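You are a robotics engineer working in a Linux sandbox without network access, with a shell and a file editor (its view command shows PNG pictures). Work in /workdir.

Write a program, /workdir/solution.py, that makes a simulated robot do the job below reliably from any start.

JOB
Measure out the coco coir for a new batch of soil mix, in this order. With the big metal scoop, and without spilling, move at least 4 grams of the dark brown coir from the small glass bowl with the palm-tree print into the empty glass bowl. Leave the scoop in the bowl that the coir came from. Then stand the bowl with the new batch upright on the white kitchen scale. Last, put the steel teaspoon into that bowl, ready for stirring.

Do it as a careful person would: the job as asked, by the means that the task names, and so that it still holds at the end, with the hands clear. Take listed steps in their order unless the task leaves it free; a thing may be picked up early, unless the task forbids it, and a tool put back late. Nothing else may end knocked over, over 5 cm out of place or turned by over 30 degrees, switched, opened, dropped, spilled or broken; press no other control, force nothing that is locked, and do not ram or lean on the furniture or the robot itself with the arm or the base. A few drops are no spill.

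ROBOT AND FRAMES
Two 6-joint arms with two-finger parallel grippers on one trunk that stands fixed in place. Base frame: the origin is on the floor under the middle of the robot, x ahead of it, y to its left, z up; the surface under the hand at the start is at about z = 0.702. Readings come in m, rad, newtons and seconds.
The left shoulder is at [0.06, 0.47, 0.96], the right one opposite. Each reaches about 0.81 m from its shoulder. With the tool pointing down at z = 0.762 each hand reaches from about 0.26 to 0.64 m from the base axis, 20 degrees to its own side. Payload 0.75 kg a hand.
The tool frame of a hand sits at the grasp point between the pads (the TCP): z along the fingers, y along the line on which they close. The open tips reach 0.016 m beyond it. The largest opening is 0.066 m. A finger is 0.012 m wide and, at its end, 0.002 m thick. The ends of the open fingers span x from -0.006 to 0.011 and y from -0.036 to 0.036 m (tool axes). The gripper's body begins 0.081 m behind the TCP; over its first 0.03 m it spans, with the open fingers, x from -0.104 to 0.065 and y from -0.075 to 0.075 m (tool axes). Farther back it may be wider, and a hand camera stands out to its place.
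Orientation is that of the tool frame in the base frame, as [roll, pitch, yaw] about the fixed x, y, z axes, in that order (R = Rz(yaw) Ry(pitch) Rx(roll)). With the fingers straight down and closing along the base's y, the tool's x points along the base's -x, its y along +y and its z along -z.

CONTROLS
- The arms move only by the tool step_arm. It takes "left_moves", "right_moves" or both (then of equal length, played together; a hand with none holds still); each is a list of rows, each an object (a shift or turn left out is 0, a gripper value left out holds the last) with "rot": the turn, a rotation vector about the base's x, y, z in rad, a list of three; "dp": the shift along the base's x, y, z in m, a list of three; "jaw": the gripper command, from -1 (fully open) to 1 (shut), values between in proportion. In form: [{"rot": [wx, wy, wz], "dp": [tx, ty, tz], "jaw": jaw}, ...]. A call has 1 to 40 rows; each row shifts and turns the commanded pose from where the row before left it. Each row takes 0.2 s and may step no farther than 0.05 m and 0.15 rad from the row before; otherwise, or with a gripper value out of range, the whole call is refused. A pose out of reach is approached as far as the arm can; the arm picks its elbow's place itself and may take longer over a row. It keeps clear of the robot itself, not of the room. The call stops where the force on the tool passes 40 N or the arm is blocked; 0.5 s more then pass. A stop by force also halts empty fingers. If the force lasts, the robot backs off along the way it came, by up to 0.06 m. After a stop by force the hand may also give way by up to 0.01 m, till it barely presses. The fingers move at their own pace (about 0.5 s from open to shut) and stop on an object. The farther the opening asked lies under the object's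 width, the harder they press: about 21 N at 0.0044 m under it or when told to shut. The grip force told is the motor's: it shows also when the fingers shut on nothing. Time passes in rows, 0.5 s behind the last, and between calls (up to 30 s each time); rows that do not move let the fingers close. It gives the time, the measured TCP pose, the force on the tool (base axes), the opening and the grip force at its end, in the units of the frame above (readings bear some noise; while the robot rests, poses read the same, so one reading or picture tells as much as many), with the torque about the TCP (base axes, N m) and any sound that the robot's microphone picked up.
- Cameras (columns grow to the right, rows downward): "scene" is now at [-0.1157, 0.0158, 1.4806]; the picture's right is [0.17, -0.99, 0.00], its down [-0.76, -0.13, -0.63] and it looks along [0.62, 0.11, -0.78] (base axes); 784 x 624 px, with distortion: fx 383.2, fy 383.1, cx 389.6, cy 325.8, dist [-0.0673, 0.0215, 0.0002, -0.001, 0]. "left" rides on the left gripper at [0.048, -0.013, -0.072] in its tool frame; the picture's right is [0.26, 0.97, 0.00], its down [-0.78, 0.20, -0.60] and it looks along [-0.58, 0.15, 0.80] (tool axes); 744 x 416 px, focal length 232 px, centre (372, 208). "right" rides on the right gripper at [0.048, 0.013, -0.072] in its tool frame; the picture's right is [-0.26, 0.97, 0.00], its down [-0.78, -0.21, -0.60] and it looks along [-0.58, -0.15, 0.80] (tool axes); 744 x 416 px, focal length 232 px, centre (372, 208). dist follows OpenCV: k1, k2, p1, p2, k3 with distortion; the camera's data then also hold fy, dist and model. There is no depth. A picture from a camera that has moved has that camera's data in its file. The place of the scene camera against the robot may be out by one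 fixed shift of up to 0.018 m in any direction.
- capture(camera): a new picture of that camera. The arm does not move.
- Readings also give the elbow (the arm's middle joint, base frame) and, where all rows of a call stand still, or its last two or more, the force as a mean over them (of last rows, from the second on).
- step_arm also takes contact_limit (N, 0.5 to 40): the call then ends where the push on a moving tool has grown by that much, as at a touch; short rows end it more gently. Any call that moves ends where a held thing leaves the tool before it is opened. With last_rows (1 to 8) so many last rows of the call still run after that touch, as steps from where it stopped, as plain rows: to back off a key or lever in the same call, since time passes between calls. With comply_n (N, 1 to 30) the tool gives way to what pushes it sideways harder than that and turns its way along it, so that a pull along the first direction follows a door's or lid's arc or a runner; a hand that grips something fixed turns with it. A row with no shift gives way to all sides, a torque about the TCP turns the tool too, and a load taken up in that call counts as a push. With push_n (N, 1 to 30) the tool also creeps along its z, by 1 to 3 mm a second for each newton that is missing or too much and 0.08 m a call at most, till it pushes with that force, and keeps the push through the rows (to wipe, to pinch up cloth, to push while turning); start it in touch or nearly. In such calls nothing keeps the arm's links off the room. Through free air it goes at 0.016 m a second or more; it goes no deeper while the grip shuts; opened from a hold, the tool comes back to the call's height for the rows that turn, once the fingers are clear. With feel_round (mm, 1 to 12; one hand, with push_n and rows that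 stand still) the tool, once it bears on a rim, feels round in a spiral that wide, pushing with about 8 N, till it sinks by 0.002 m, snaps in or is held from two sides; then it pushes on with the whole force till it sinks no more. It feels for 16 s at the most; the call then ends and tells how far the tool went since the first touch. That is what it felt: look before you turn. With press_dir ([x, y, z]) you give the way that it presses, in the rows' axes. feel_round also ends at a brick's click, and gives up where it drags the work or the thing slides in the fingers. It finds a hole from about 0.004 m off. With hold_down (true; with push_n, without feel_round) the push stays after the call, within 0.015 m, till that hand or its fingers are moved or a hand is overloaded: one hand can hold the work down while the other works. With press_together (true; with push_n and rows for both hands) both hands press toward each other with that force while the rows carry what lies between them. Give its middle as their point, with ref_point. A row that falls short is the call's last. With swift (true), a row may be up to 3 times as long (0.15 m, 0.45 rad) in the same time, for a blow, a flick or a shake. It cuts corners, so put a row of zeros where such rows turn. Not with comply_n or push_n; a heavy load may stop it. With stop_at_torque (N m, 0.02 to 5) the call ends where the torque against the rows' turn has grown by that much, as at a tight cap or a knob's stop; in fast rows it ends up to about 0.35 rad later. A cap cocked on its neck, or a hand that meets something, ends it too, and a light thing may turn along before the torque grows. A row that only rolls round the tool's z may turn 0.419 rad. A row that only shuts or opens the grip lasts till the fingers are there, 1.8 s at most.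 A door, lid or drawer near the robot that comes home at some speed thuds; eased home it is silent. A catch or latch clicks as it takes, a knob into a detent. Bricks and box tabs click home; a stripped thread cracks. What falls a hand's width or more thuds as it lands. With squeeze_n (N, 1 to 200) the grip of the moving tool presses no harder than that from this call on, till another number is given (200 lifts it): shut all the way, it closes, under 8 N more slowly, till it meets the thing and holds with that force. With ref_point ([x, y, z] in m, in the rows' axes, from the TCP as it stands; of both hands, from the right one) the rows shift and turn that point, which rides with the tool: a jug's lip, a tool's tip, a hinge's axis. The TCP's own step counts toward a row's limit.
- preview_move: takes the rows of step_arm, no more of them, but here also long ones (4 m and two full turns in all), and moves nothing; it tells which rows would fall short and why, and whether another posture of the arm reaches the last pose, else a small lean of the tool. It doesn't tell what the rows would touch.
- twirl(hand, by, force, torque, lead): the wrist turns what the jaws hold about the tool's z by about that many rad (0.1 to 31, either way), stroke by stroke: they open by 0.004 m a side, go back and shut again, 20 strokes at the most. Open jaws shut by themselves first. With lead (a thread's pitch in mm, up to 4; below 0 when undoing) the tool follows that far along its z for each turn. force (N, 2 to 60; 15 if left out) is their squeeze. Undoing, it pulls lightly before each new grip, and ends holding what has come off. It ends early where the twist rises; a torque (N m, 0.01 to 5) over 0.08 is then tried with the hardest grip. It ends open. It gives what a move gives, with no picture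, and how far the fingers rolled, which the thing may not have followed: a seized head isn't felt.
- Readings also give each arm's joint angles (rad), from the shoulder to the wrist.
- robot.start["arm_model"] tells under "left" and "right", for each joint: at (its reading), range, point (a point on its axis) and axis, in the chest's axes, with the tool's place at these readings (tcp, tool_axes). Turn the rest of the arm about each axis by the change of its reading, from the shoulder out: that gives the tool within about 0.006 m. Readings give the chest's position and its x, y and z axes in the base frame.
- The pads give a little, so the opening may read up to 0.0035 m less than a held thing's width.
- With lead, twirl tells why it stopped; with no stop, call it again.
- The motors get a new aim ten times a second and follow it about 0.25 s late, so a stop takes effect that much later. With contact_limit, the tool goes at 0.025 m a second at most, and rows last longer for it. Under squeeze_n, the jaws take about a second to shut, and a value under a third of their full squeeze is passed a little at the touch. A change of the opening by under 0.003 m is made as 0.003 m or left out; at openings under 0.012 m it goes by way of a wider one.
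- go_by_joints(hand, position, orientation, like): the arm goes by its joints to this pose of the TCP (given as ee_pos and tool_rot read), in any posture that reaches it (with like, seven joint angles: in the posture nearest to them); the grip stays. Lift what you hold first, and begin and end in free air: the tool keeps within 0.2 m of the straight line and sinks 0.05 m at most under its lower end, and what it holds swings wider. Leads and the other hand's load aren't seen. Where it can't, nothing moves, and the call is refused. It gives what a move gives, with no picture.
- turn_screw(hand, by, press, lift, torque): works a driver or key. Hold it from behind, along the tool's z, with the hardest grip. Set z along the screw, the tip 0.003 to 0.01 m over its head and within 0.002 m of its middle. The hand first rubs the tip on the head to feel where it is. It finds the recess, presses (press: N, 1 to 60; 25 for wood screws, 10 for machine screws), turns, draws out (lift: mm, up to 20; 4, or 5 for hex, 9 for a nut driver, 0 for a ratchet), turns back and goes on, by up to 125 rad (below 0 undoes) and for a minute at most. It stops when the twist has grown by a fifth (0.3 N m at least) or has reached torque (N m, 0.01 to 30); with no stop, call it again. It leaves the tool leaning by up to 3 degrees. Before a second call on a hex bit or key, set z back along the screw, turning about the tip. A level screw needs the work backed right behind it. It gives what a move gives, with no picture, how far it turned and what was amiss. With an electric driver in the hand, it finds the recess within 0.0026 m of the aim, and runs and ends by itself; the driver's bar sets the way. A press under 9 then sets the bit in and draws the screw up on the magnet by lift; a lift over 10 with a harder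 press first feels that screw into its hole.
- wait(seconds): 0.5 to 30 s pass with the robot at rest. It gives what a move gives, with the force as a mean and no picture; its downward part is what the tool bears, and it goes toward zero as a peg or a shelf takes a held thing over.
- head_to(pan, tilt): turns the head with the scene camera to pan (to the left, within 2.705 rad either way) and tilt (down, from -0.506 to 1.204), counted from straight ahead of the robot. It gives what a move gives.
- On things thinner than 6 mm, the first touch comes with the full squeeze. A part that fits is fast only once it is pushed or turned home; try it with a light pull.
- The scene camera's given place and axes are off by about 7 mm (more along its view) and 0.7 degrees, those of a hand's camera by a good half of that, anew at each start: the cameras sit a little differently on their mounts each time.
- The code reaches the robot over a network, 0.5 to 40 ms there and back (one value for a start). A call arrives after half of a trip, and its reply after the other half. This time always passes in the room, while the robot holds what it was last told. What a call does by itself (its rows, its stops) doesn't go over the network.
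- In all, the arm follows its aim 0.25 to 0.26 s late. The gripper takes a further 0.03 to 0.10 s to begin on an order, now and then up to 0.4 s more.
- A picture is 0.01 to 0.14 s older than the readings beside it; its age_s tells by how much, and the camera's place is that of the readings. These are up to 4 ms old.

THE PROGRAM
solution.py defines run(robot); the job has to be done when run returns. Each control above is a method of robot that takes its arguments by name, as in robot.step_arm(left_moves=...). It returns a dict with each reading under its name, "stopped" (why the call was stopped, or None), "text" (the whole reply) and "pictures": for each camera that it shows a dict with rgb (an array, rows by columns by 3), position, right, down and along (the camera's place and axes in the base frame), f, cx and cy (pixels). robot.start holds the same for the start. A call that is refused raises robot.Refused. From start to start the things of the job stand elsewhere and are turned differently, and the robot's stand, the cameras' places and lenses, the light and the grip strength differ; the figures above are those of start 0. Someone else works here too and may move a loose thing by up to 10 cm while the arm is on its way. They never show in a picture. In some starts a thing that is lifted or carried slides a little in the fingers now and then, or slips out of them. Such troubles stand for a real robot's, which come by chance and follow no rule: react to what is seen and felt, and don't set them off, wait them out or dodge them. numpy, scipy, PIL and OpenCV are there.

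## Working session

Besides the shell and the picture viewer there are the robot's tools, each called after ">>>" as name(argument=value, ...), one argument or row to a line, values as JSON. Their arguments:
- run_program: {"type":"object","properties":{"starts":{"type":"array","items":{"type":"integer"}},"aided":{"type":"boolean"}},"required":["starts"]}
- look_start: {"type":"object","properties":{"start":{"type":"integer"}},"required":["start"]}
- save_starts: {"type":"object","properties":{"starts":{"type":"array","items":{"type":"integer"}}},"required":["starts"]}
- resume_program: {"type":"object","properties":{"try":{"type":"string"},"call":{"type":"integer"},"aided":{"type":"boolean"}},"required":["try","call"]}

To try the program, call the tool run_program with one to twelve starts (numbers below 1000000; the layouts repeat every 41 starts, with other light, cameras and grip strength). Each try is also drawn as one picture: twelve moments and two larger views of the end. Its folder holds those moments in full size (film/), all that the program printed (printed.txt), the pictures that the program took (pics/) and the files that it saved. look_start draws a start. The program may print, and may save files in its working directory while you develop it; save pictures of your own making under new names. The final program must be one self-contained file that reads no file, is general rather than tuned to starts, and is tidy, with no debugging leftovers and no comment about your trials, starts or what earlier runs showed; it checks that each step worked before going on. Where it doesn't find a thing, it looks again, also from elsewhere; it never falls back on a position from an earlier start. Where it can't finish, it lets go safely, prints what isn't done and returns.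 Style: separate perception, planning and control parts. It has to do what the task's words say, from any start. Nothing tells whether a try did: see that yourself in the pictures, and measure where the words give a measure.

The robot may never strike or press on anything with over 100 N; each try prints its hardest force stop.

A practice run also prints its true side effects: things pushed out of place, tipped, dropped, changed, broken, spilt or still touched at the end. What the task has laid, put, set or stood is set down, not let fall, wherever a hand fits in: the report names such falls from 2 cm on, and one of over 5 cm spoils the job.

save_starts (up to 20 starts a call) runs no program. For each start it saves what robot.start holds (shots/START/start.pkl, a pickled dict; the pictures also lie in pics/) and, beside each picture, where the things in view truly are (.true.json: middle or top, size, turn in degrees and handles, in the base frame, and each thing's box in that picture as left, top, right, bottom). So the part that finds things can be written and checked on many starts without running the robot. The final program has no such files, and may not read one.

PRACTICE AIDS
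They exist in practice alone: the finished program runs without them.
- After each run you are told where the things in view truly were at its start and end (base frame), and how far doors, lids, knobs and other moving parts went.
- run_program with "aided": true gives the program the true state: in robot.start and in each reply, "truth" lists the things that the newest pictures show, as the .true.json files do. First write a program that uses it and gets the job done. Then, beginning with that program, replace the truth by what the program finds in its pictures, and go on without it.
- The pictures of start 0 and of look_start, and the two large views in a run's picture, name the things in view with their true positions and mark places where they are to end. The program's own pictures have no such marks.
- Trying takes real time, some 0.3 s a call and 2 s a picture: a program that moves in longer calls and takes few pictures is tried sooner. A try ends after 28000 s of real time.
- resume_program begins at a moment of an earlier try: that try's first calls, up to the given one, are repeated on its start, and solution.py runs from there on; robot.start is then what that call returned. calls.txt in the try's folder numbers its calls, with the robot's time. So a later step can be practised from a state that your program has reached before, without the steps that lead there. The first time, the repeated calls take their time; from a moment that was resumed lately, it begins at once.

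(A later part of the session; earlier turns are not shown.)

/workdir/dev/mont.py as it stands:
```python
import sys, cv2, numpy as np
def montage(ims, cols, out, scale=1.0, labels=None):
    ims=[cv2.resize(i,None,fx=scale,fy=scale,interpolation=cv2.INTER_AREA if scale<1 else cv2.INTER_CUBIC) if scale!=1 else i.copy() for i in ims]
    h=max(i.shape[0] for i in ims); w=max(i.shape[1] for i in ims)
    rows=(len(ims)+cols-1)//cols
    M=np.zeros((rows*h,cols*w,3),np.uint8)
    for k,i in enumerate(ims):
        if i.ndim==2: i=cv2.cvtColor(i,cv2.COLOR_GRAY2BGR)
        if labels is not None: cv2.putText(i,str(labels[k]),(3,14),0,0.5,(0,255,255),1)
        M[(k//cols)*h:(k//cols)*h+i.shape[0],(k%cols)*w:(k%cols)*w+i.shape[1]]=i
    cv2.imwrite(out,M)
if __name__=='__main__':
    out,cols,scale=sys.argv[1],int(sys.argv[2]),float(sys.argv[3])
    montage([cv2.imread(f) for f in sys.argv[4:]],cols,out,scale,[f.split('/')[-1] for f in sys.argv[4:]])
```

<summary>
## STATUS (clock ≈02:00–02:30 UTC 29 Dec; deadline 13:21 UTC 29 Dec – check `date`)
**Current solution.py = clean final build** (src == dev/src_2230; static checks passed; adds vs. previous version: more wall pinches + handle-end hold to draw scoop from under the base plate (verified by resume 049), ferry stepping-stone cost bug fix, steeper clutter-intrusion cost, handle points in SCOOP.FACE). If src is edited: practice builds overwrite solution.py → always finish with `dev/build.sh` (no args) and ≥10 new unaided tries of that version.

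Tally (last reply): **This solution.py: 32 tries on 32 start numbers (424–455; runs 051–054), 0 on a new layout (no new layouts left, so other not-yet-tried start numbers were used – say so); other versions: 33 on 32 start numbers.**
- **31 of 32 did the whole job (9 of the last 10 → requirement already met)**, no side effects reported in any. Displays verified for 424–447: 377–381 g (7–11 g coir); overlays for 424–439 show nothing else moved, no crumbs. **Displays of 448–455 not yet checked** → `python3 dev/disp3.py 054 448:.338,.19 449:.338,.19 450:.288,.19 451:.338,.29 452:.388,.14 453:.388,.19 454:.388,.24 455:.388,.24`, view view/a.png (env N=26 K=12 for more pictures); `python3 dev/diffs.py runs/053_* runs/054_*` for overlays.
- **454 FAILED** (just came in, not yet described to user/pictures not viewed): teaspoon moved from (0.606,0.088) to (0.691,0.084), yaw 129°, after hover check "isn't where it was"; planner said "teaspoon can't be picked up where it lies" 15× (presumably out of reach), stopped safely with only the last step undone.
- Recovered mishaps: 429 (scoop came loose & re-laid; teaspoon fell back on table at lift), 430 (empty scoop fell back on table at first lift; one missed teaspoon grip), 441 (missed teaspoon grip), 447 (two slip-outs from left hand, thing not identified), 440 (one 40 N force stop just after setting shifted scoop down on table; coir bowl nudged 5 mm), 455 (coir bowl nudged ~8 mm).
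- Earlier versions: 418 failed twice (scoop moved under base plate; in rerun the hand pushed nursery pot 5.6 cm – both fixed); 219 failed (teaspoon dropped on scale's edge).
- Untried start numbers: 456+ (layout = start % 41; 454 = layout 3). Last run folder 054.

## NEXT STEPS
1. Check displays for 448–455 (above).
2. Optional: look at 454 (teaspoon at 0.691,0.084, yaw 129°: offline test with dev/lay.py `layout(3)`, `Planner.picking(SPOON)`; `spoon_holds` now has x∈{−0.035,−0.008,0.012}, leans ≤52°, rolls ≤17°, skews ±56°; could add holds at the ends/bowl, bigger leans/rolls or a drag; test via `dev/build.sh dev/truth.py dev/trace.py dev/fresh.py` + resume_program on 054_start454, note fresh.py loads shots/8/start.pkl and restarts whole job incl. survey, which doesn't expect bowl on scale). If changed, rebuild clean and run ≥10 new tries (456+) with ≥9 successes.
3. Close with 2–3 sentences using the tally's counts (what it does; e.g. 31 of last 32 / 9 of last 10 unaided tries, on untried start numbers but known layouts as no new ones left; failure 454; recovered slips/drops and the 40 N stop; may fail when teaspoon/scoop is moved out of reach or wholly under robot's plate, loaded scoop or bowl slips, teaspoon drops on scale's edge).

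```bash
cd /workdir && export OMP_NUM_THREADS=1 OPENBLAS_NUM_THREADS=1 && python3 dev/disp3.py 054 448:.338,.19 449:.338,.19 450:.288,.19 451:.338,.29 452:.388,.14 453:.388,.19 454:.388,.24 455:.388,.24; ls runs | tail -20; cat runs/054_start454/printed.txt | tail -40
```

```text
052_start436
052_start437
052_start438
052_start439
053_start440
053_start441
053_start442
053_start443
053_start444
053_start445
053_start446
053_start447
054_start448
054_start449
054_start450
054_start451
054_start452
054_start453
054_start454
054_start455
Setback: the teaspoon isn't where it was.
Setback: the teaspoon can't be picked up where it lies.
Setback: the teaspoon can't be picked up where it lies.
Setback: the teaspoon can't be picked up where it lies.
Setback: the teaspoon can't be picked up where it lies.
Setback: the teaspoon can't be picked up where it lies.
Setback: the teaspoon can't be picked up where it lies.
Setback: the teaspoon can't be picked up where it lies.
Setback: the teaspoon can't be picked up where it lies.
Setback: the teaspoon can't be picked up where it lies.
Setback: the teaspoon can't be picked up where it lies.
Setback: the teaspoon can't be picked up where it lies.
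Setback: the teaspoon can't be picked up where it lies.
Setback: the teaspoon can't be picked up where it lies.
Setback: the teaspoon can't be picked up where it lies.
Setback: the teaspoon can't be picked up where it lies.
Stopped, since the teaspoon can't be picked up where it lies. Not done: putting the teaspoon in.
```

View /workdir/view/a.png

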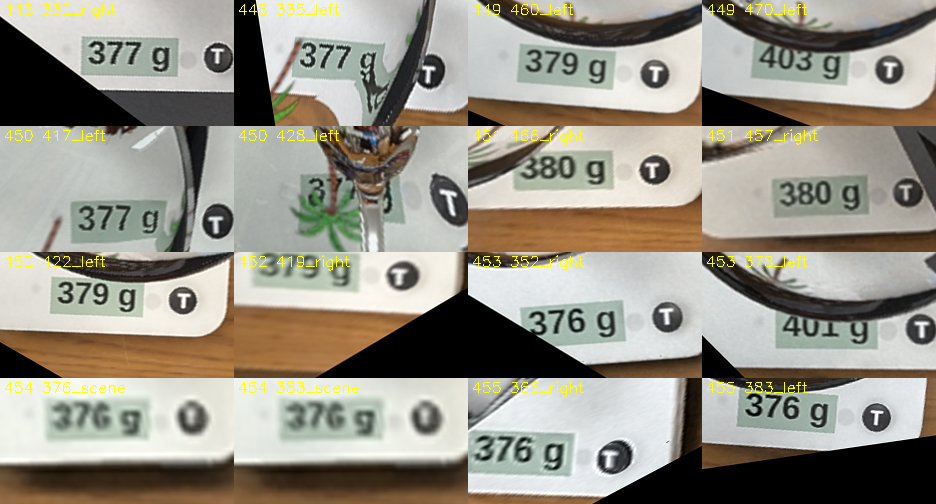

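```bash
cd /workdir && ls runs/054_start454 runs/054_start454/film; cat src/50_planning.py
```

```text
runs/054_start454:
calls.txt
film
film.png
pics
printed.txt
solution.py

runs/054_start454/film:
00_0s.png
01_51s.png
02_119s.png
03_183s.png
04_262s.png
05_353s.png
06_430s.png
07_518s.png
08_576s.png
09_629s.png
10_683s.png
11_735s.png


# =============================================================================
# Planning
# =============================================================================

HEADINGS = np.radians(np.arange(-180, 180, 15))
TURNS = Pose(R=rot_z(HEADINGS))
HOVER = 0.05
MARGIN = 0.045
GAPE = 0.036
# The scoop, tip up, with its load over the middle of a bowl.
POISED = Pose(UP * (BATCH_BOWL.height + 0.06), rot_y(np.radians(-10))) @ Pose(-SCOOP.LOAD)


class World:
    """Where things stand, as last seen, and what has gone amiss.

    That is: the grips that failed, the poses from which things slipped out of the fingers,
    and how much of the safety margins is given up for want of room.
    """

    def __init__(self):
        self.poses = {}
        self.clutter = Clutter({}, [])
        self.failed_grips = []
        self.lost_at = {}
        self.leeway = 0.0

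    def distance(self, points, ignore=()):
        """How far the points lie from the robot's base plate and from the things."""
        nearest = box_distance(points, *PLATE) - 0.008
        for shape, pose in self.poses.items():
            if shape not in ignore:
                nearest = np.minimum(nearest, shape.distance(pose.inv().apply(points)))
        return nearest

    def scoop_over_bowls(self):
        """Whether the scoop's load is in or over one of the bowls, or between them."""
        line = np.linspace(self.poses[COIR_BOWL].p, self.poses[BATCH_BOWL].p, 5)
        return np.linalg.norm((line - self.poses[SCOOP].apply(SCOOP.LOAD))[:, :2], axis=1).min() < 0.07


def hold_across(point, lean, roll, flip):
    """Tool poses on a handle that lies along x: straight down, but leaning toward x and rolled about it."""
    return Pose(point, rot_x(roll) @ rot_y(np.pi - lean) @ rot_z(np.where(flip, 0, np.pi)))


def lowered(bowl, poses, points, gap):
    """The poses, in the bowl's frame, moved up or down till the points lie that gap over the glass."""
    return poses.shifted(bowl.lift(poses.apply(points), gap)[..., None] * UP)


def kept_over(poses, points, height):
    """The poses, raised where the points would lie under that height."""
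    return poses.shifted(np.maximum(height - poses.apply(points)[..., 2].min(-1), 0)[..., None] * UP)


def digging(course, near_gap):
    """Poses of the scoop in the coir bowl, for its pitches (degrees) and its tip's places from the middle."""
    pitch, place = np.transpose(course)
    R = rot_y(np.radians(pitch))
    poses = Pose(place[:, None] * [1, 0, 0] - turned(R, SCOOP.TIP), R)
    poses = lowered(COIR_BOWL, poses, SCOOP.hull, np.where(SCOOP.hull[:, 0] > 0.09, 0.002, near_gap))
    return kept_over(poses, SCOOP.handle_balls[:, :3], BATCH_BOWL.height + 0.026)


def pouring(aside, twist):
    """Poses of the scoop over the batch bowl's floor from level to past upright, tipping aside and twisting."""
    overturn = np.radians(98) + 0.15 * np.abs(aside)
    last = Pose(R=rot_z(twist) @ rot_exp(overturn[:, None] * heading(aside + np.pi / 2)))
    R = Pose().toward(last[:, None], np.arange(1, 9) / 8).R
    poses = lowered(BATCH_BOWL, Pose(-turned(R, SCOOP.LOAD), R), SCOOP.hull, 0.012)
    poses = kept_over(poses, SCOOP.hull, 0.04)
    return Pose.courses(POISED, *(poses[:, k] for k in range(8)))


def carrying(start, end, height, pivot):
    """Seven poses that lift a thing, take it across and set it down; it turns about its pivot on the way."""
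    first, last = ((pose @ Pose(pivot)) for pose in (start, end))
    top = np.maximum(first.p[..., 2], last.p[..., 2]) + height
    first, last = (pose.shifted((top - pose.p[..., 2])[..., None] * UP) for pose in (first, last))
    across = [first.toward(last, share) @ Pose(-pivot) for share in np.linspace(0, 1, 5)]
    return Pose.courses(start, *across, end)


def ferry_stops(poses):
    """Poses of the scoop, about level, with its load over the line between the bowls; and how awkward each is."""
    first, last = (poses[bowl].p + POISED.apply(SCOOP.LOAD) for bowl in (COIR_BOWL, BATCH_BOWL))
    shares = np.linspace(0, 1, int(np.linalg.norm(last - first) / 0.054) + 2)
    share, rise, pitch, roll, yaw = combinations(shares, [0.0, 0.035], np.radians([-12, 0, 14]),
                                                 np.radians([-14, 0, 14]), HEADINGS)
    stops = Pose(first + np.outer(share, last - first) + np.outer(rise, UP), rot_z(yaw) @ rot_y(pitch) @ rot_x(roll))
    low_over_rims = (rise == 0) & (share % 1 > 0)
    return stops @ Pose(-SCOOP.LOAD), 9 * (pitch + 0.21)**2 + 2 * np.abs(roll) + 0.4 * low_over_rims


def dipping(pose):
    """The scoop's poses from poised over the coir bowl to one in it, with its load over the bowl all the while."""
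    load = Pose(SCOOP.LOAD)
    turning = (POISED @ load).toward((pose @ load).shifted(UP * 0.05), np.linspace(0, 1, 5))
    return Pose.chain(turning @ load.inv(), pose.shifted(UP * 0.025))


def entered(ways, skipped):
    """The ways as they are and, at a cost, without their first poses: for a scoop that can't be held level."""
    late = ways[:, np.maximum(np.arange(ways.shape[1]), skipped)]
    return Pose(np.r_[ways.p, late.p], np.r_[ways.R, late.R]), np.repeat([0.0, 0.6], ways.shape[0])


def gape_for(askew):
    """How wide the fingers open for a thing that lies askew between them."""
    return GAPE if abs(bearing(askew.R[:, 0])) < 0.5 else 1.5 * GAPE


def closing_in(shape, tools, gape=GAPE):
    """Courses of the open hand toward holds: from hovering to as near as the table lets the fingertips come."""
    way = unit(-tools.R[..., 2] + (10 * UP if shape is SPOON else 0))
    lack = TABLE + 0.002 - tools.apply(HAND.tips(gape))[..., 2].min(-1)
    short = np.maximum(lack, 0) / np.maximum(way[..., 2], 0.3)
    return Pose.courses(*(tools.shifted(way * (short + more)[..., None]) for more in (HOVER, HOVER / 2, 0)))


def carried(shape, hold):
    """The balls of a held thing in the tool's frame."""
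    return placed(hold.inv(), shape.balls)


def scoop_holds():
    """Holds on the scoop, how awkward each is, and how far askew the fingers may close.

    On the handle's neck, with the fingertips against the pan, it can't droop.
    A pinch of the pan's wall or of the handle's end only serves to move it.
    """
    lean, roll, flip = combinations(np.radians([0, 10, 20, 30, 40]), np.radians([-15, 0, 15, 30]), [False, True])
    neck = hold_across(np.zeros(3), lean, roll, flip)
    neck = neck.shifted(np.outer(neck.apply(HAND.tips(0.0))[..., 0].max(-1) + 0.001, [-1, 0, 0]))
    awkward = [0.5 * np.abs(roll - 0.1)]
    x, side, lean, inward, flip = combinations([0.03, 0.06, 0.085], [-1, 1], np.radians([-20, 0, 20]),
                                               np.radians([-5, 10, 25, 37, 49]), [False, True])
    tips = np.c_[x, side * 0.034, np.interp(x, SCOOP.STATIONS[:, 0], SCOOP.STATIONS[:, 2]) - 0.013]
    wall = hold_across(tips, lean, -side * inward, flip) @ Pose([0, 0, -0.016])
    awkward.append(0.3 + np.abs(lean) + 1.5 * np.abs(inward - 0.17) + 0.3 * (x > 0.07))
    lean, roll, flip = combinations(np.radians([0, 20, 40]), np.radians([-40, -20, 0, 20, 40]), [False, True])
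    end = hold_across([-0.072, 0, 0], lean, roll, flip) @ Pose([0, 0, -0.008])
    awkward.append(1.2 + np.abs(roll))
    return Pose.chain(neck, wall, end), np.concatenate(awkward), np.zeros(1)


def on_neck(hold):
    return -0.04 < hold.p[0] < 0


def spoon_holds():
    """The same for the teaspoon, with the tips of the shut fingers just over the table."""
    leans = np.radians([-52, -44, -36, -27, -15, 0, 15, 27, 36, 44, 52])
    rolls = np.radians([-17, -10, -5, 0, 5, 10, 17])
    x, lean, roll, flip = combinations([-0.035, -0.008, 0.012], leans, rolls, [False, True])
    holds = hold_across(np.c_[x, 0 * x, 0.005 + 0 * x], lean, roll, flip)
    holds = holds @ Pose([0, 0, -0.012])
    holds = holds.shifted(np.outer(0.001 - holds.apply(HAND.tips(0.006))[..., 2].min(-1), UP))
    return holds, 0.8 * lean**2 + 12 * roll**2 + 20 * np.abs(x + 0.008), np.radians(np.arange(-56, 57, 14))


def cheapest(cost, failure):
    """The index of the least cost."""
    if not np.isfinite(cost).any():
        raise NoWay(failure)
    return np.unravel_index(np.argmin(cost), cost.shape)


STROKE = digging([(65, -0.028), (58, -0.016), (50, -0.001), (43, 0.014), (37, 0.028), (32, 0.035), (26, 0.038),
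                  (19, 0.038), (12, 0.038), (4, 0.037), (-4, 0.035), (-12, 0.033)], 0.005)
STROKE = Pose.chain(dipping(STROKE[0]), STROKE, POISED)
BEDDING = digging([(55, -0.008), (45, 0.012), (37, 0.028), (31, 0.039)], 0.003)
BEDDING = Pose.chain(dipping(BEDDING[0]), BEDDING, digging([(29, 0.04)], 0.0))
POUR_ASIDE, POUR_TWIST = combinations(np.radians([-20, 0, 20]), np.radians(np.arange(-120, 121, 30)))
POURS = pouring(POUR_ASIDE, POUR_TWIST)
HOLDS = {SCOOP: scoop_holds(), SPOON: spoon_holds()}


class Planner:
    """Finds moves for one arm that it can reach and that keep clear of everything."""

    def __init__(self, arm, other, world):
        self.arm, self.other, self.world = arm, other, world

    def tightness(self, q, opening, load, ignore, margin=0.0):
        """For each posture: the least clearance of forearm, hand and load, and a cost for passing close."""
        elbow, wrist, tool = self.arm.kin.links(q)
        parts = [(HAND.fingers(opening), 0.006), (HAND.BODY, 0.03)] + ([] if load is None else [(load, 0.02)])
        riding = np.concatenate([part for part, _ in parts])
        fore = wrist[..., None, :] + np.linspace(0.15, 1, 6)[:, None] * (elbow - wrist)[..., None, :]
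        middles = np.concatenate([tool.apply(riding[:, :3]), fore], -2)
        radii = np.r_[riding[:, 3], [0.04] * 6]
        room = np.concatenate([[room] * len(part) for part, room in parts] + [[0.03] * 6])
        firm = np.where(room < 0.03, 0.0, 0.005)
        clear = self.world.distance(middles, ignore) - radii - firm
        if self.other not in ignore:
            clear = np.minimum(clear, ball_distance(middles, self.other.bulk()) - radii - 0.02)
        clear = np.minimum(clear, middles[..., 2] - radii - TABLE + 0.004 - 4 * firm)
        room = np.maximum(room, margin) - firm
        cost = 30 * np.maximum(room - clear, 0).max(-1)
        beside = self.world.clutter.distance(middles) - radii
        cost += 60 * np.maximum(room - beside, 0).max(-1) + 150 * np.maximum(-beside.min(-1), 0)
        return clear.min(-1) + self.world.leeway, cost

    def rate(self, tools, opening, load=None, ignore=(), margin=0.0):
        """A cost for each course of tool poses (the last axis); infinite where it can't be followed."""
        q = self.arm.inverse(tools)
        room, steps = self.arm.room(q).min(-1), np.abs(np.diff(q, axis=-2))
        able = (room > 0.04) & (steps.max((-1, -2), initial=0) < 1.2)
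        cost = np.where(able, 8 * np.maximum(0.45 - room, 0)**2 + 0.05 * steps[..., [3, 5]].sum((-1, -2)), np.inf)
        places = np.argwhere(able)
        for k in range(0, len(places), 200):
            index = tuple(places[k:k + 200].T)
            clear, tight = self.tightness(q[index], opening, load, ignore, margin)
            cost[index] += np.where(clear.min(-1) > 0.6 * margin, tight.max(-1), np.inf)
        return cost

    def route(self, goal, load=None, ignore=()):
        """Joint angles by which the arm gets to the goal's: straight, or rising and drawing in on the way."""
        start, opening = self.arm.target(), self.arm.opening()

        def ways_out(q):
            tool = self.arm.forward(q)
            inward = unit((self.arm.kin.shoulder - tool.p) * [1, 1, 0])
            shifts = [UP * 0.06, UP * 0.14, UP * 0.14 + inward * 0.06, UP * 0.22 + inward * 0.1, -0.08 * tool.R[:, 2]]
            steps = self.arm.inverse(tool.shifted(np.array(shifts)))
            return [[]] + [[step] for step in steps if self.arm.room(step) > 0 and np.abs(step - q).max() < 1.5]

        least = min(0.01, self.tightness(np.array([start, goal]), opening, load, ignore)[0].min() - 0.002)
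        middle = (start + goal) / 2
        routes = [[start, *out, *via, *home, goal] for out in ways_out(start) for home in ways_out(goal)
                  for via in ([], [np.r_[middle[0], PARKED[1:3], middle[3:]]])]
        costs = []
        for route in routes:
            legs = np.abs(np.diff(route, axis=0)) @ [1, 1, 1, 0.3, 0.5, 0.3]
            dense = np.concatenate([np.linspace(a, b, int(leg / 0.06) + 2)
                                    for a, b, leg in zip(route, route[1:], legs)])
            clear, tight = self.tightness(dense, opening, load, ignore, MARGIN)
            costs.append(0.5 * legs.sum() + tight.sum() if clear.min() > least else np.inf)
            if len(costs) == 1 and tight.max() == 0:
                break
        return routes[cheapest(np.array(costs), f"the {self.arm.side} arm finds no free way")[0]][1:]

    def rising(self, load, ignore):
        """The tool's way up by a hand's width at most; a load under the plate's edge is drawn out first."""
        out, aside, height = combinations([0.0, 0.03, 0.06, 0.09], [0.0, -0.04, 0.04], [0.02, 0.05, 0.08, 0.11])
        lifted = self.arm.pose().shifted(UP * 0.012)
        drawn = lifted.shifted(np.c_[out, aside, 0 * out])
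        ways = Pose.courses(lifted, *(drawn.shifted(np.outer(share * height, UP)) for share in (0.0, 0.3, 0.6, 1.0)))
        cost = self.rate(ways[:, 1:], 0.018, load, ignore) + 8 * np.hypot(out, aside) - 20 * height
        return ways[cost.argmin()]

    def view(self, points, distance, toward=None, unlike=()):
        """The cost and pose of the best view of the points: clear of the fingers, along a direction, and a new one."""
        point, camera = (points.min(0) + points.max(0)) / 2, self.arm.camera
        around, dip, roll, farther, nod = combinations(HEADINGS[::2], np.radians([28, 40, 55, 70, 85]), HEADINGS[::2],
                                                       [0.0, 0.06, 0.14, 0.25], [0.25, 0.45])
        aim = rot_z(around) @ rot_y(np.pi / 2 + dip) @ rot_z(roll)
        sight = aim[..., 2]
        R = aim @ rot_x(-0.07 * self.arm.kin.sign) @ rot_y(nod)
        tools = Pose(point - (distance + farther)[:, None] * sight - turned(R, camera.pose.p), R)
        cost = 1 - sight @ unit(-UP if toward is None else toward) + 4 * farther
        cost += 0.04 * np.abs(self.arm.inverse(tools) - self.arm.target()).sum(-1)
        cost += 2.5 * (1 - camera.shows(tools.inv().apply(points)).mean(-1))
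        line = point - sight[:, None] * np.linspace(0.06, distance, 5)[:, None]
        cost += 20 * np.maximum(0.03 - ball_distance(line, self.other.bulk()).min(-1), 0)
        for eye in unlike:
            cost += 6 * np.maximum(sight @ unit(point - eye) - 0.8, 0)
        cost += 2 * self.rate(tools[:, None], FULL_OPENING, margin=MARGIN)
        return cost.min(), tools[cost.argmin()]

    def reaching(self, shape, poses, holds, gape=GAPE):
        """The cost of closing in on the thing, or of drawing back from it, at these poses with these holds."""
        tools = poses @ holds
        courses = closing_in(shape, tools, gape)[..., ::2]
        short = np.linalg.norm(tools.p - courses[..., -1].p, axis=-1)
        allowed = SPOON.underside(holds.apply([0, 0, 0.012])[..., 0]) - 0.001 if shape is SPOON else 0.007
        cost = self.rate(courses, gape, ignore=(shape, self.other)) + np.where(short < allowed, 80 * short, np.inf)
        for failed in self.world.failed_grips:
            alike = (tools.R * failed.R).sum((-1, -2)) > 2.9
            cost += 0.5 * (alike & (np.linalg.norm(tools.p - failed.p, axis=-1) < 0.02))
        return cost

    def picking(self, shape):
        """For each hold on a utensil: the turn that the closing fingers give it, and the cost of taking it so."""
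        holds, awkward, skews = HOLDS[shape]
        pivots = holds.apply([0, 0, 0.012]) * [1, 0, 0]
        askew = Pose(pivots, rot_z(skews)[:, None]) @ Pose(-pivots)
        gripped = self.world.poses[shape] @ askew
        reach = np.array([self.reaching(shape, gripped[k], holds, gape_for(askew[k, 0])) for k in range(len(skews))])
        bumping = self.world.distance(gripped.apply(shape.balls[::4, :3]), (shape,)).min(-1) < 0.012
        reach += 2 * skews[:, None]**2 + 4 * np.abs(skews[:, None]) * bumping
        return askew[reach.argmin(0), np.arange(len(awkward))], reach.min(0) + awkward

    def free_places(self, shape):
        """Poses near a utensil's present one in which it can lie on the table."""
        here = self.world.poses[shape]
        x, y, yaw = combinations(np.arange(-0.2, 0.13, 0.04), np.arange(-0.2, 0.21, 0.04), HEADINGS)
        places = Pose(np.c_[here.p[0] + x, here.p[1] + y, np.full(len(x), TABLE)], rot_z(yaw)) @ shape.LYING
        points = places.apply(shape.balls[::2, :3])
        free = (self.world.distance(points, (shape,)).min(-1) > 0.025) & (points[..., 0].min(-1) > PLATE[1, 0] + 0.03)
        free &= places.p[:, 1] < self.world.poses[SCALE].p[1]
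        return places[free & (self.world.clutter.distance(points).min(-1) > 0.02)]

    def shifting(self, shape, places, worth):
        """The best way to move a utensil to one of the places: its cost, the hold, its turn and the way."""
        askew, reach = self.picking(shape)
        first = np.argsort(reach)[:8]
        holds, askew, reach = HOLDS[shape][0][first], askew[first], reach[first]
        leaving = self.reaching(shape, places, holds[:, None])
        best = np.argsort(worth + 0.3 * leaving.min(0))[:60]
        heights = np.array([0.012, 0.04] if shape is SCOOP else [0.012, 0.04, 0.1])
        ways = carrying((self.world.poses[shape] @ askew)[:, None, None], places[best][:, None], heights, shape.GRIP)
        cost = np.stack([self.rate(ways[k][..., 1:-1] @ holds[k], 0.018, carried(shape, holds[k]), (shape, self.other))
                         for k in range(len(first))])
        cost = 0.3 * (cost + leaving[:, best, None]) + worth[best, None] + 3 * heights + reach[:, None, None]
        k, place, height = np.unravel_index(cost.argmin(), cost.shape)
        return cost.min(), holds[k], askew[k], ways[k, place, height]

    def wielding(self, ways, hold):
        """The cost of the scoop's ways in a bowl: hand and handle have to keep clear."""
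        return self.rate(ways @ hold, 0.018, placed(hold.inv(), SCOOP.handle_balls), (SCOOP, self.other))

    def ferries(self, starts, ends, hold):
        """The cost of taking the level scoop from each start to each end, and a function that gives such a way."""
        stops, cost = ferry_stops(self.world.poses)
        cost += self.rate(stops[:, None] @ hold, 0.018, carried(SCOOP, hold), (SCOOP, self.other))
        given, first = Pose.chain(starts, ends), starts.shape[0]
        poses = Pose.chain(given, stops[np.isfinite(cost)])
        cost = np.r_[np.minimum(self.wielding(given[:, None], hold), 10), cost[np.isfinite(cost)]]
        loads = poses.apply(SCOOP.LOAD)
        marks = np.c_[self.arm.inverse(poses @ hold) / 0.45, loads / 0.06]
        widest = cdist(marks, marks, "chebyshev")
        linked = widest < 1
        widest = np.where(cdist(loads[:first, :2], loads[:, :2]) < 0.06, widest[:first], np.inf)
        linked[:first] = widest < np.clip(1.3 * widest[:, first:].min(1, keepdims=True), 1, 4)
        links = linked * (0.005 + cdist(marks, marks)) * (0.05 + 0.1 * (cost + cost[:, None]))
        total, before = dijkstra(links, indices=range(first), return_predecessors=True)

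        def way(start, end):
            visited = [first + end]
            while visited[0] != start:
                visited.insert(0, before[start, visited[0]])
            return poses[visited]

        return total[:, first:first + ends.shape[0]], way

    def joining(self, ways, cost, hold):
        """The best of these ways for the scoop as it is now: the ferry over the rims to its start, and the way."""
        cheapest(cost, "the scoop can't be used as it is held")
        ways, cost = ways[np.isfinite(cost)], cost[np.isfinite(cost)]
        start = kept_over(self.world.poses[SCOOP], SCOOP.hull, TABLE + BATCH_BOWL.height + 0.02)
        fares, ferry = self.ferries(start[None], ways[:, 0], hold)
        best, = cheapest(cost + fares[0], "the scoop can't be brought there")
        return ferry(0, best), ways[best]

    def pours(self, hold):
        """The best pours into the batch bowl for each heading, beginning poised over it, and their costs."""
        headings = self.world.poses[BATCH_BOWL] @ TURNS
        cost = self.wielding(headings[:, None, None] @ POURS[:, [1, 2, 4, 6, 8]], hold) + 0.4 * np.abs(POUR_ASIDE)
        ways, late = entered(headings[:, None] @ POURS[cost.argmin(1)], 1)
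        return ways, self.wielding(ways, hold) + late + 0.4 * np.abs(np.tile(POUR_ASIDE[cost.argmin(1)], 2))

    def strokes(self, hold):
        """Strokes through the coir, and their costs with the pour that follows."""
        strokes = (self.world.poses[COIR_BOWL] @ TURNS)[:, None] @ STROKE
        cost = self.wielding(strokes, hold)
        able = np.isfinite(cost)
        if able.any():
            pours, pour_cost = self.pours(hold)
            best = np.argsort(pour_cost)[:10]
            cost[able] += (self.ferries(strokes[able, -1], pours[best, 0], hold)[0] + pour_cost[best]).min(1)
        return strokes, cost

    def scoop_use(self, holds):
        """What the later work costs with each hold on the scoop."""
        return np.array([self.strokes(hold)[1].min() if on_neck(hold) else np.inf for hold in holds])

    def beddings(self, hold, next_hold=None):
        """Ways to lay the scoop into the coir bowl, with costs: fit for the next hold, or else out of the way."""
        ways, cost = entered((self.world.poses[COIR_BOWL] @ TURNS)[:, None] @ BEDDING, 2)
        cost += self.wielding(ways, hold) + self.reaching(SCOOP, ways[:, -1], hold)
        if next_hold:
            return ways, cost + 3 * np.tile(np.minimum(self.strokes(next_hold)[1], 3), 2)
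        handle = ways[:, -1].apply([-0.09, 0, 0])
        for shape in (BATCH_BOWL, SPOON):
            cost += 6 * np.maximum(0.24 - np.linalg.norm((handle - self.world.poses[shape].p)[:, :2], axis=1), 0)
        return ways, cost

    def sinking(self, bowl, hold):
        """The short way by which a scoop that hangs over a bowl is laid down in it, turned as little as can be."""
        turns = np.radians([0, -10, 10, -20, 20, -35, 35])
        yaws = bearing(np.cross(self.world.poses[SCOOP].R[:, 1], UP)) + turns
        ways = Pose(self.world.poses[bowl].p, rot_z(yaws))[:, None] @ BEDDING[-2:]
        return ways[cheapest(self.wielding(ways, hold) + np.abs(turns), "the scoop can't be laid down where it hangs")]

    def bowl_grip(self, bowl, goal):
        """A hold on the bowl's rim from which it can be stood at the goal."""
        around, lean, flip = combinations(HEADINGS, np.radians([-30, -15, 0, 15, 30]), [False, True])
        level = bowl.height - 0.014
        wall = np.array([0, np.interp(level, bowl.levels, bowl.radii) - bowl.WALL / 2, level])
        holds = Pose(R=rot_z(around)) @ hold_across(wall, lean, np.radians(-12), flip)
        standing = self.world.poses[bowl]
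        cost = self.reaching(bowl, standing, holds) + np.abs(lean)
        best = np.argsort(cost)[:40]
        cost = cost[best] + [self.bowl_ways(bowl, standing, holds[k], goal)[1].min() for k in best]
        return holds[best[cheapest(cost, f"the {bowl.name} can't be reached")]]

    def bowl_ways(self, bowl, start, hold, goal):
        """Ways to stand the held bowl upright at the goal, turned more or less, and their costs."""
        turns = np.radians(np.arange(-120, 121, 15))
        ends = Pose(goal, rot_z(bearing(start.R[:, 0]) + turns))
        rise = max(goal[2], TABLE + SCALE.PAN[2]) + 0.028 - max(goal[2], start.p[2])
        ways = carrying(start, ends, max(rise, 0.0), np.zeros(3))
        ignore = (bowl, SCALE, SPOON, self.other)
        cost = self.rate(ways @ hold, 0.004, ignore=ignore) + 0.3 * np.abs(turns)
        return ways, cost + self.reaching(bowl, ends, hold)

    def spoon_use(self, holds):
        """What laying the teaspoon into the batch bowl costs with each hold."""
        return self.spoon_ways(holds[:, None, None])[1].min(-1)

    def spoon_ways(self, hold):
        """Ways to lay the held teaspoon on the batch bowl's floor with its handle on the rim, and their costs."""
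        R = rot_y(np.radians(38))
        leaning = lowered(BATCH_BOWL, Pose([0.02, 0, 0] - turned(R, SPOON.TIP), R), SPOON.hull, 0.003)
        ways = (self.world.poses[BATCH_BOWL] @ TURNS)[:, None] @ leaning.shifted(np.outer([0.09, 0.03, 0], UP))
        return ways, self.rate(ways @ hold, 0.02, ignore=(SPOON, self.other))


def plan_pick(planners, shape, use_of):
    """How to pick up a utensil: the arm's side, a hold, the turn that the closing fingers give it, and a way.

    The way is None if the hold serves for the later work, whose cost use_of tells.
    Otherwise it lays the utensil where a better hold can be had.
    """
    holds, awkward, _ = HOLDS[shape]
    patience = 5.0 if shape is SCOOP and planners[0].world.scoop_over_bowls() else 1.2
    uses = np.array([use_of(planner, holds) + awkward for planner in planners])
    user = cheapest(uses, f"the {shape.name} can't be brought where it is needed")[0]
    options = []
    for planner, use in zip(planners, uses):
        askew, reach = planner.picking(shape)
        k = np.argmin(reach + use)
        options.append((reach[k] + use[k], planner.arm.side, holds[k], askew[k], None))
    if min(option[0] for option in options) > uses.min() + patience:
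        places, later = planners[user].free_places(shape), np.argsort(uses[user])[:8]
        distance, angle = planners[user].world.poses[shape].gap(places)
        worth = (planners[user].reaching(shape, places[:, None], holds[later]) + uses[user, later]).min(-1)
        for planner in planners:
            if np.isfinite(worth).any() and np.isfinite(planner.picking(shape)[1]).any():
                cost, *move = planner.shifting(shape, places, worth + 1.5 * distance + 0.1 * angle)
                options.append((cost + 0.5, planner.arm.side, *move))
    best, = cheapest(np.array([option[0] for option in options]), f"the {shape.name} can't be picked up where it lies")
    return options[best][1:]
```

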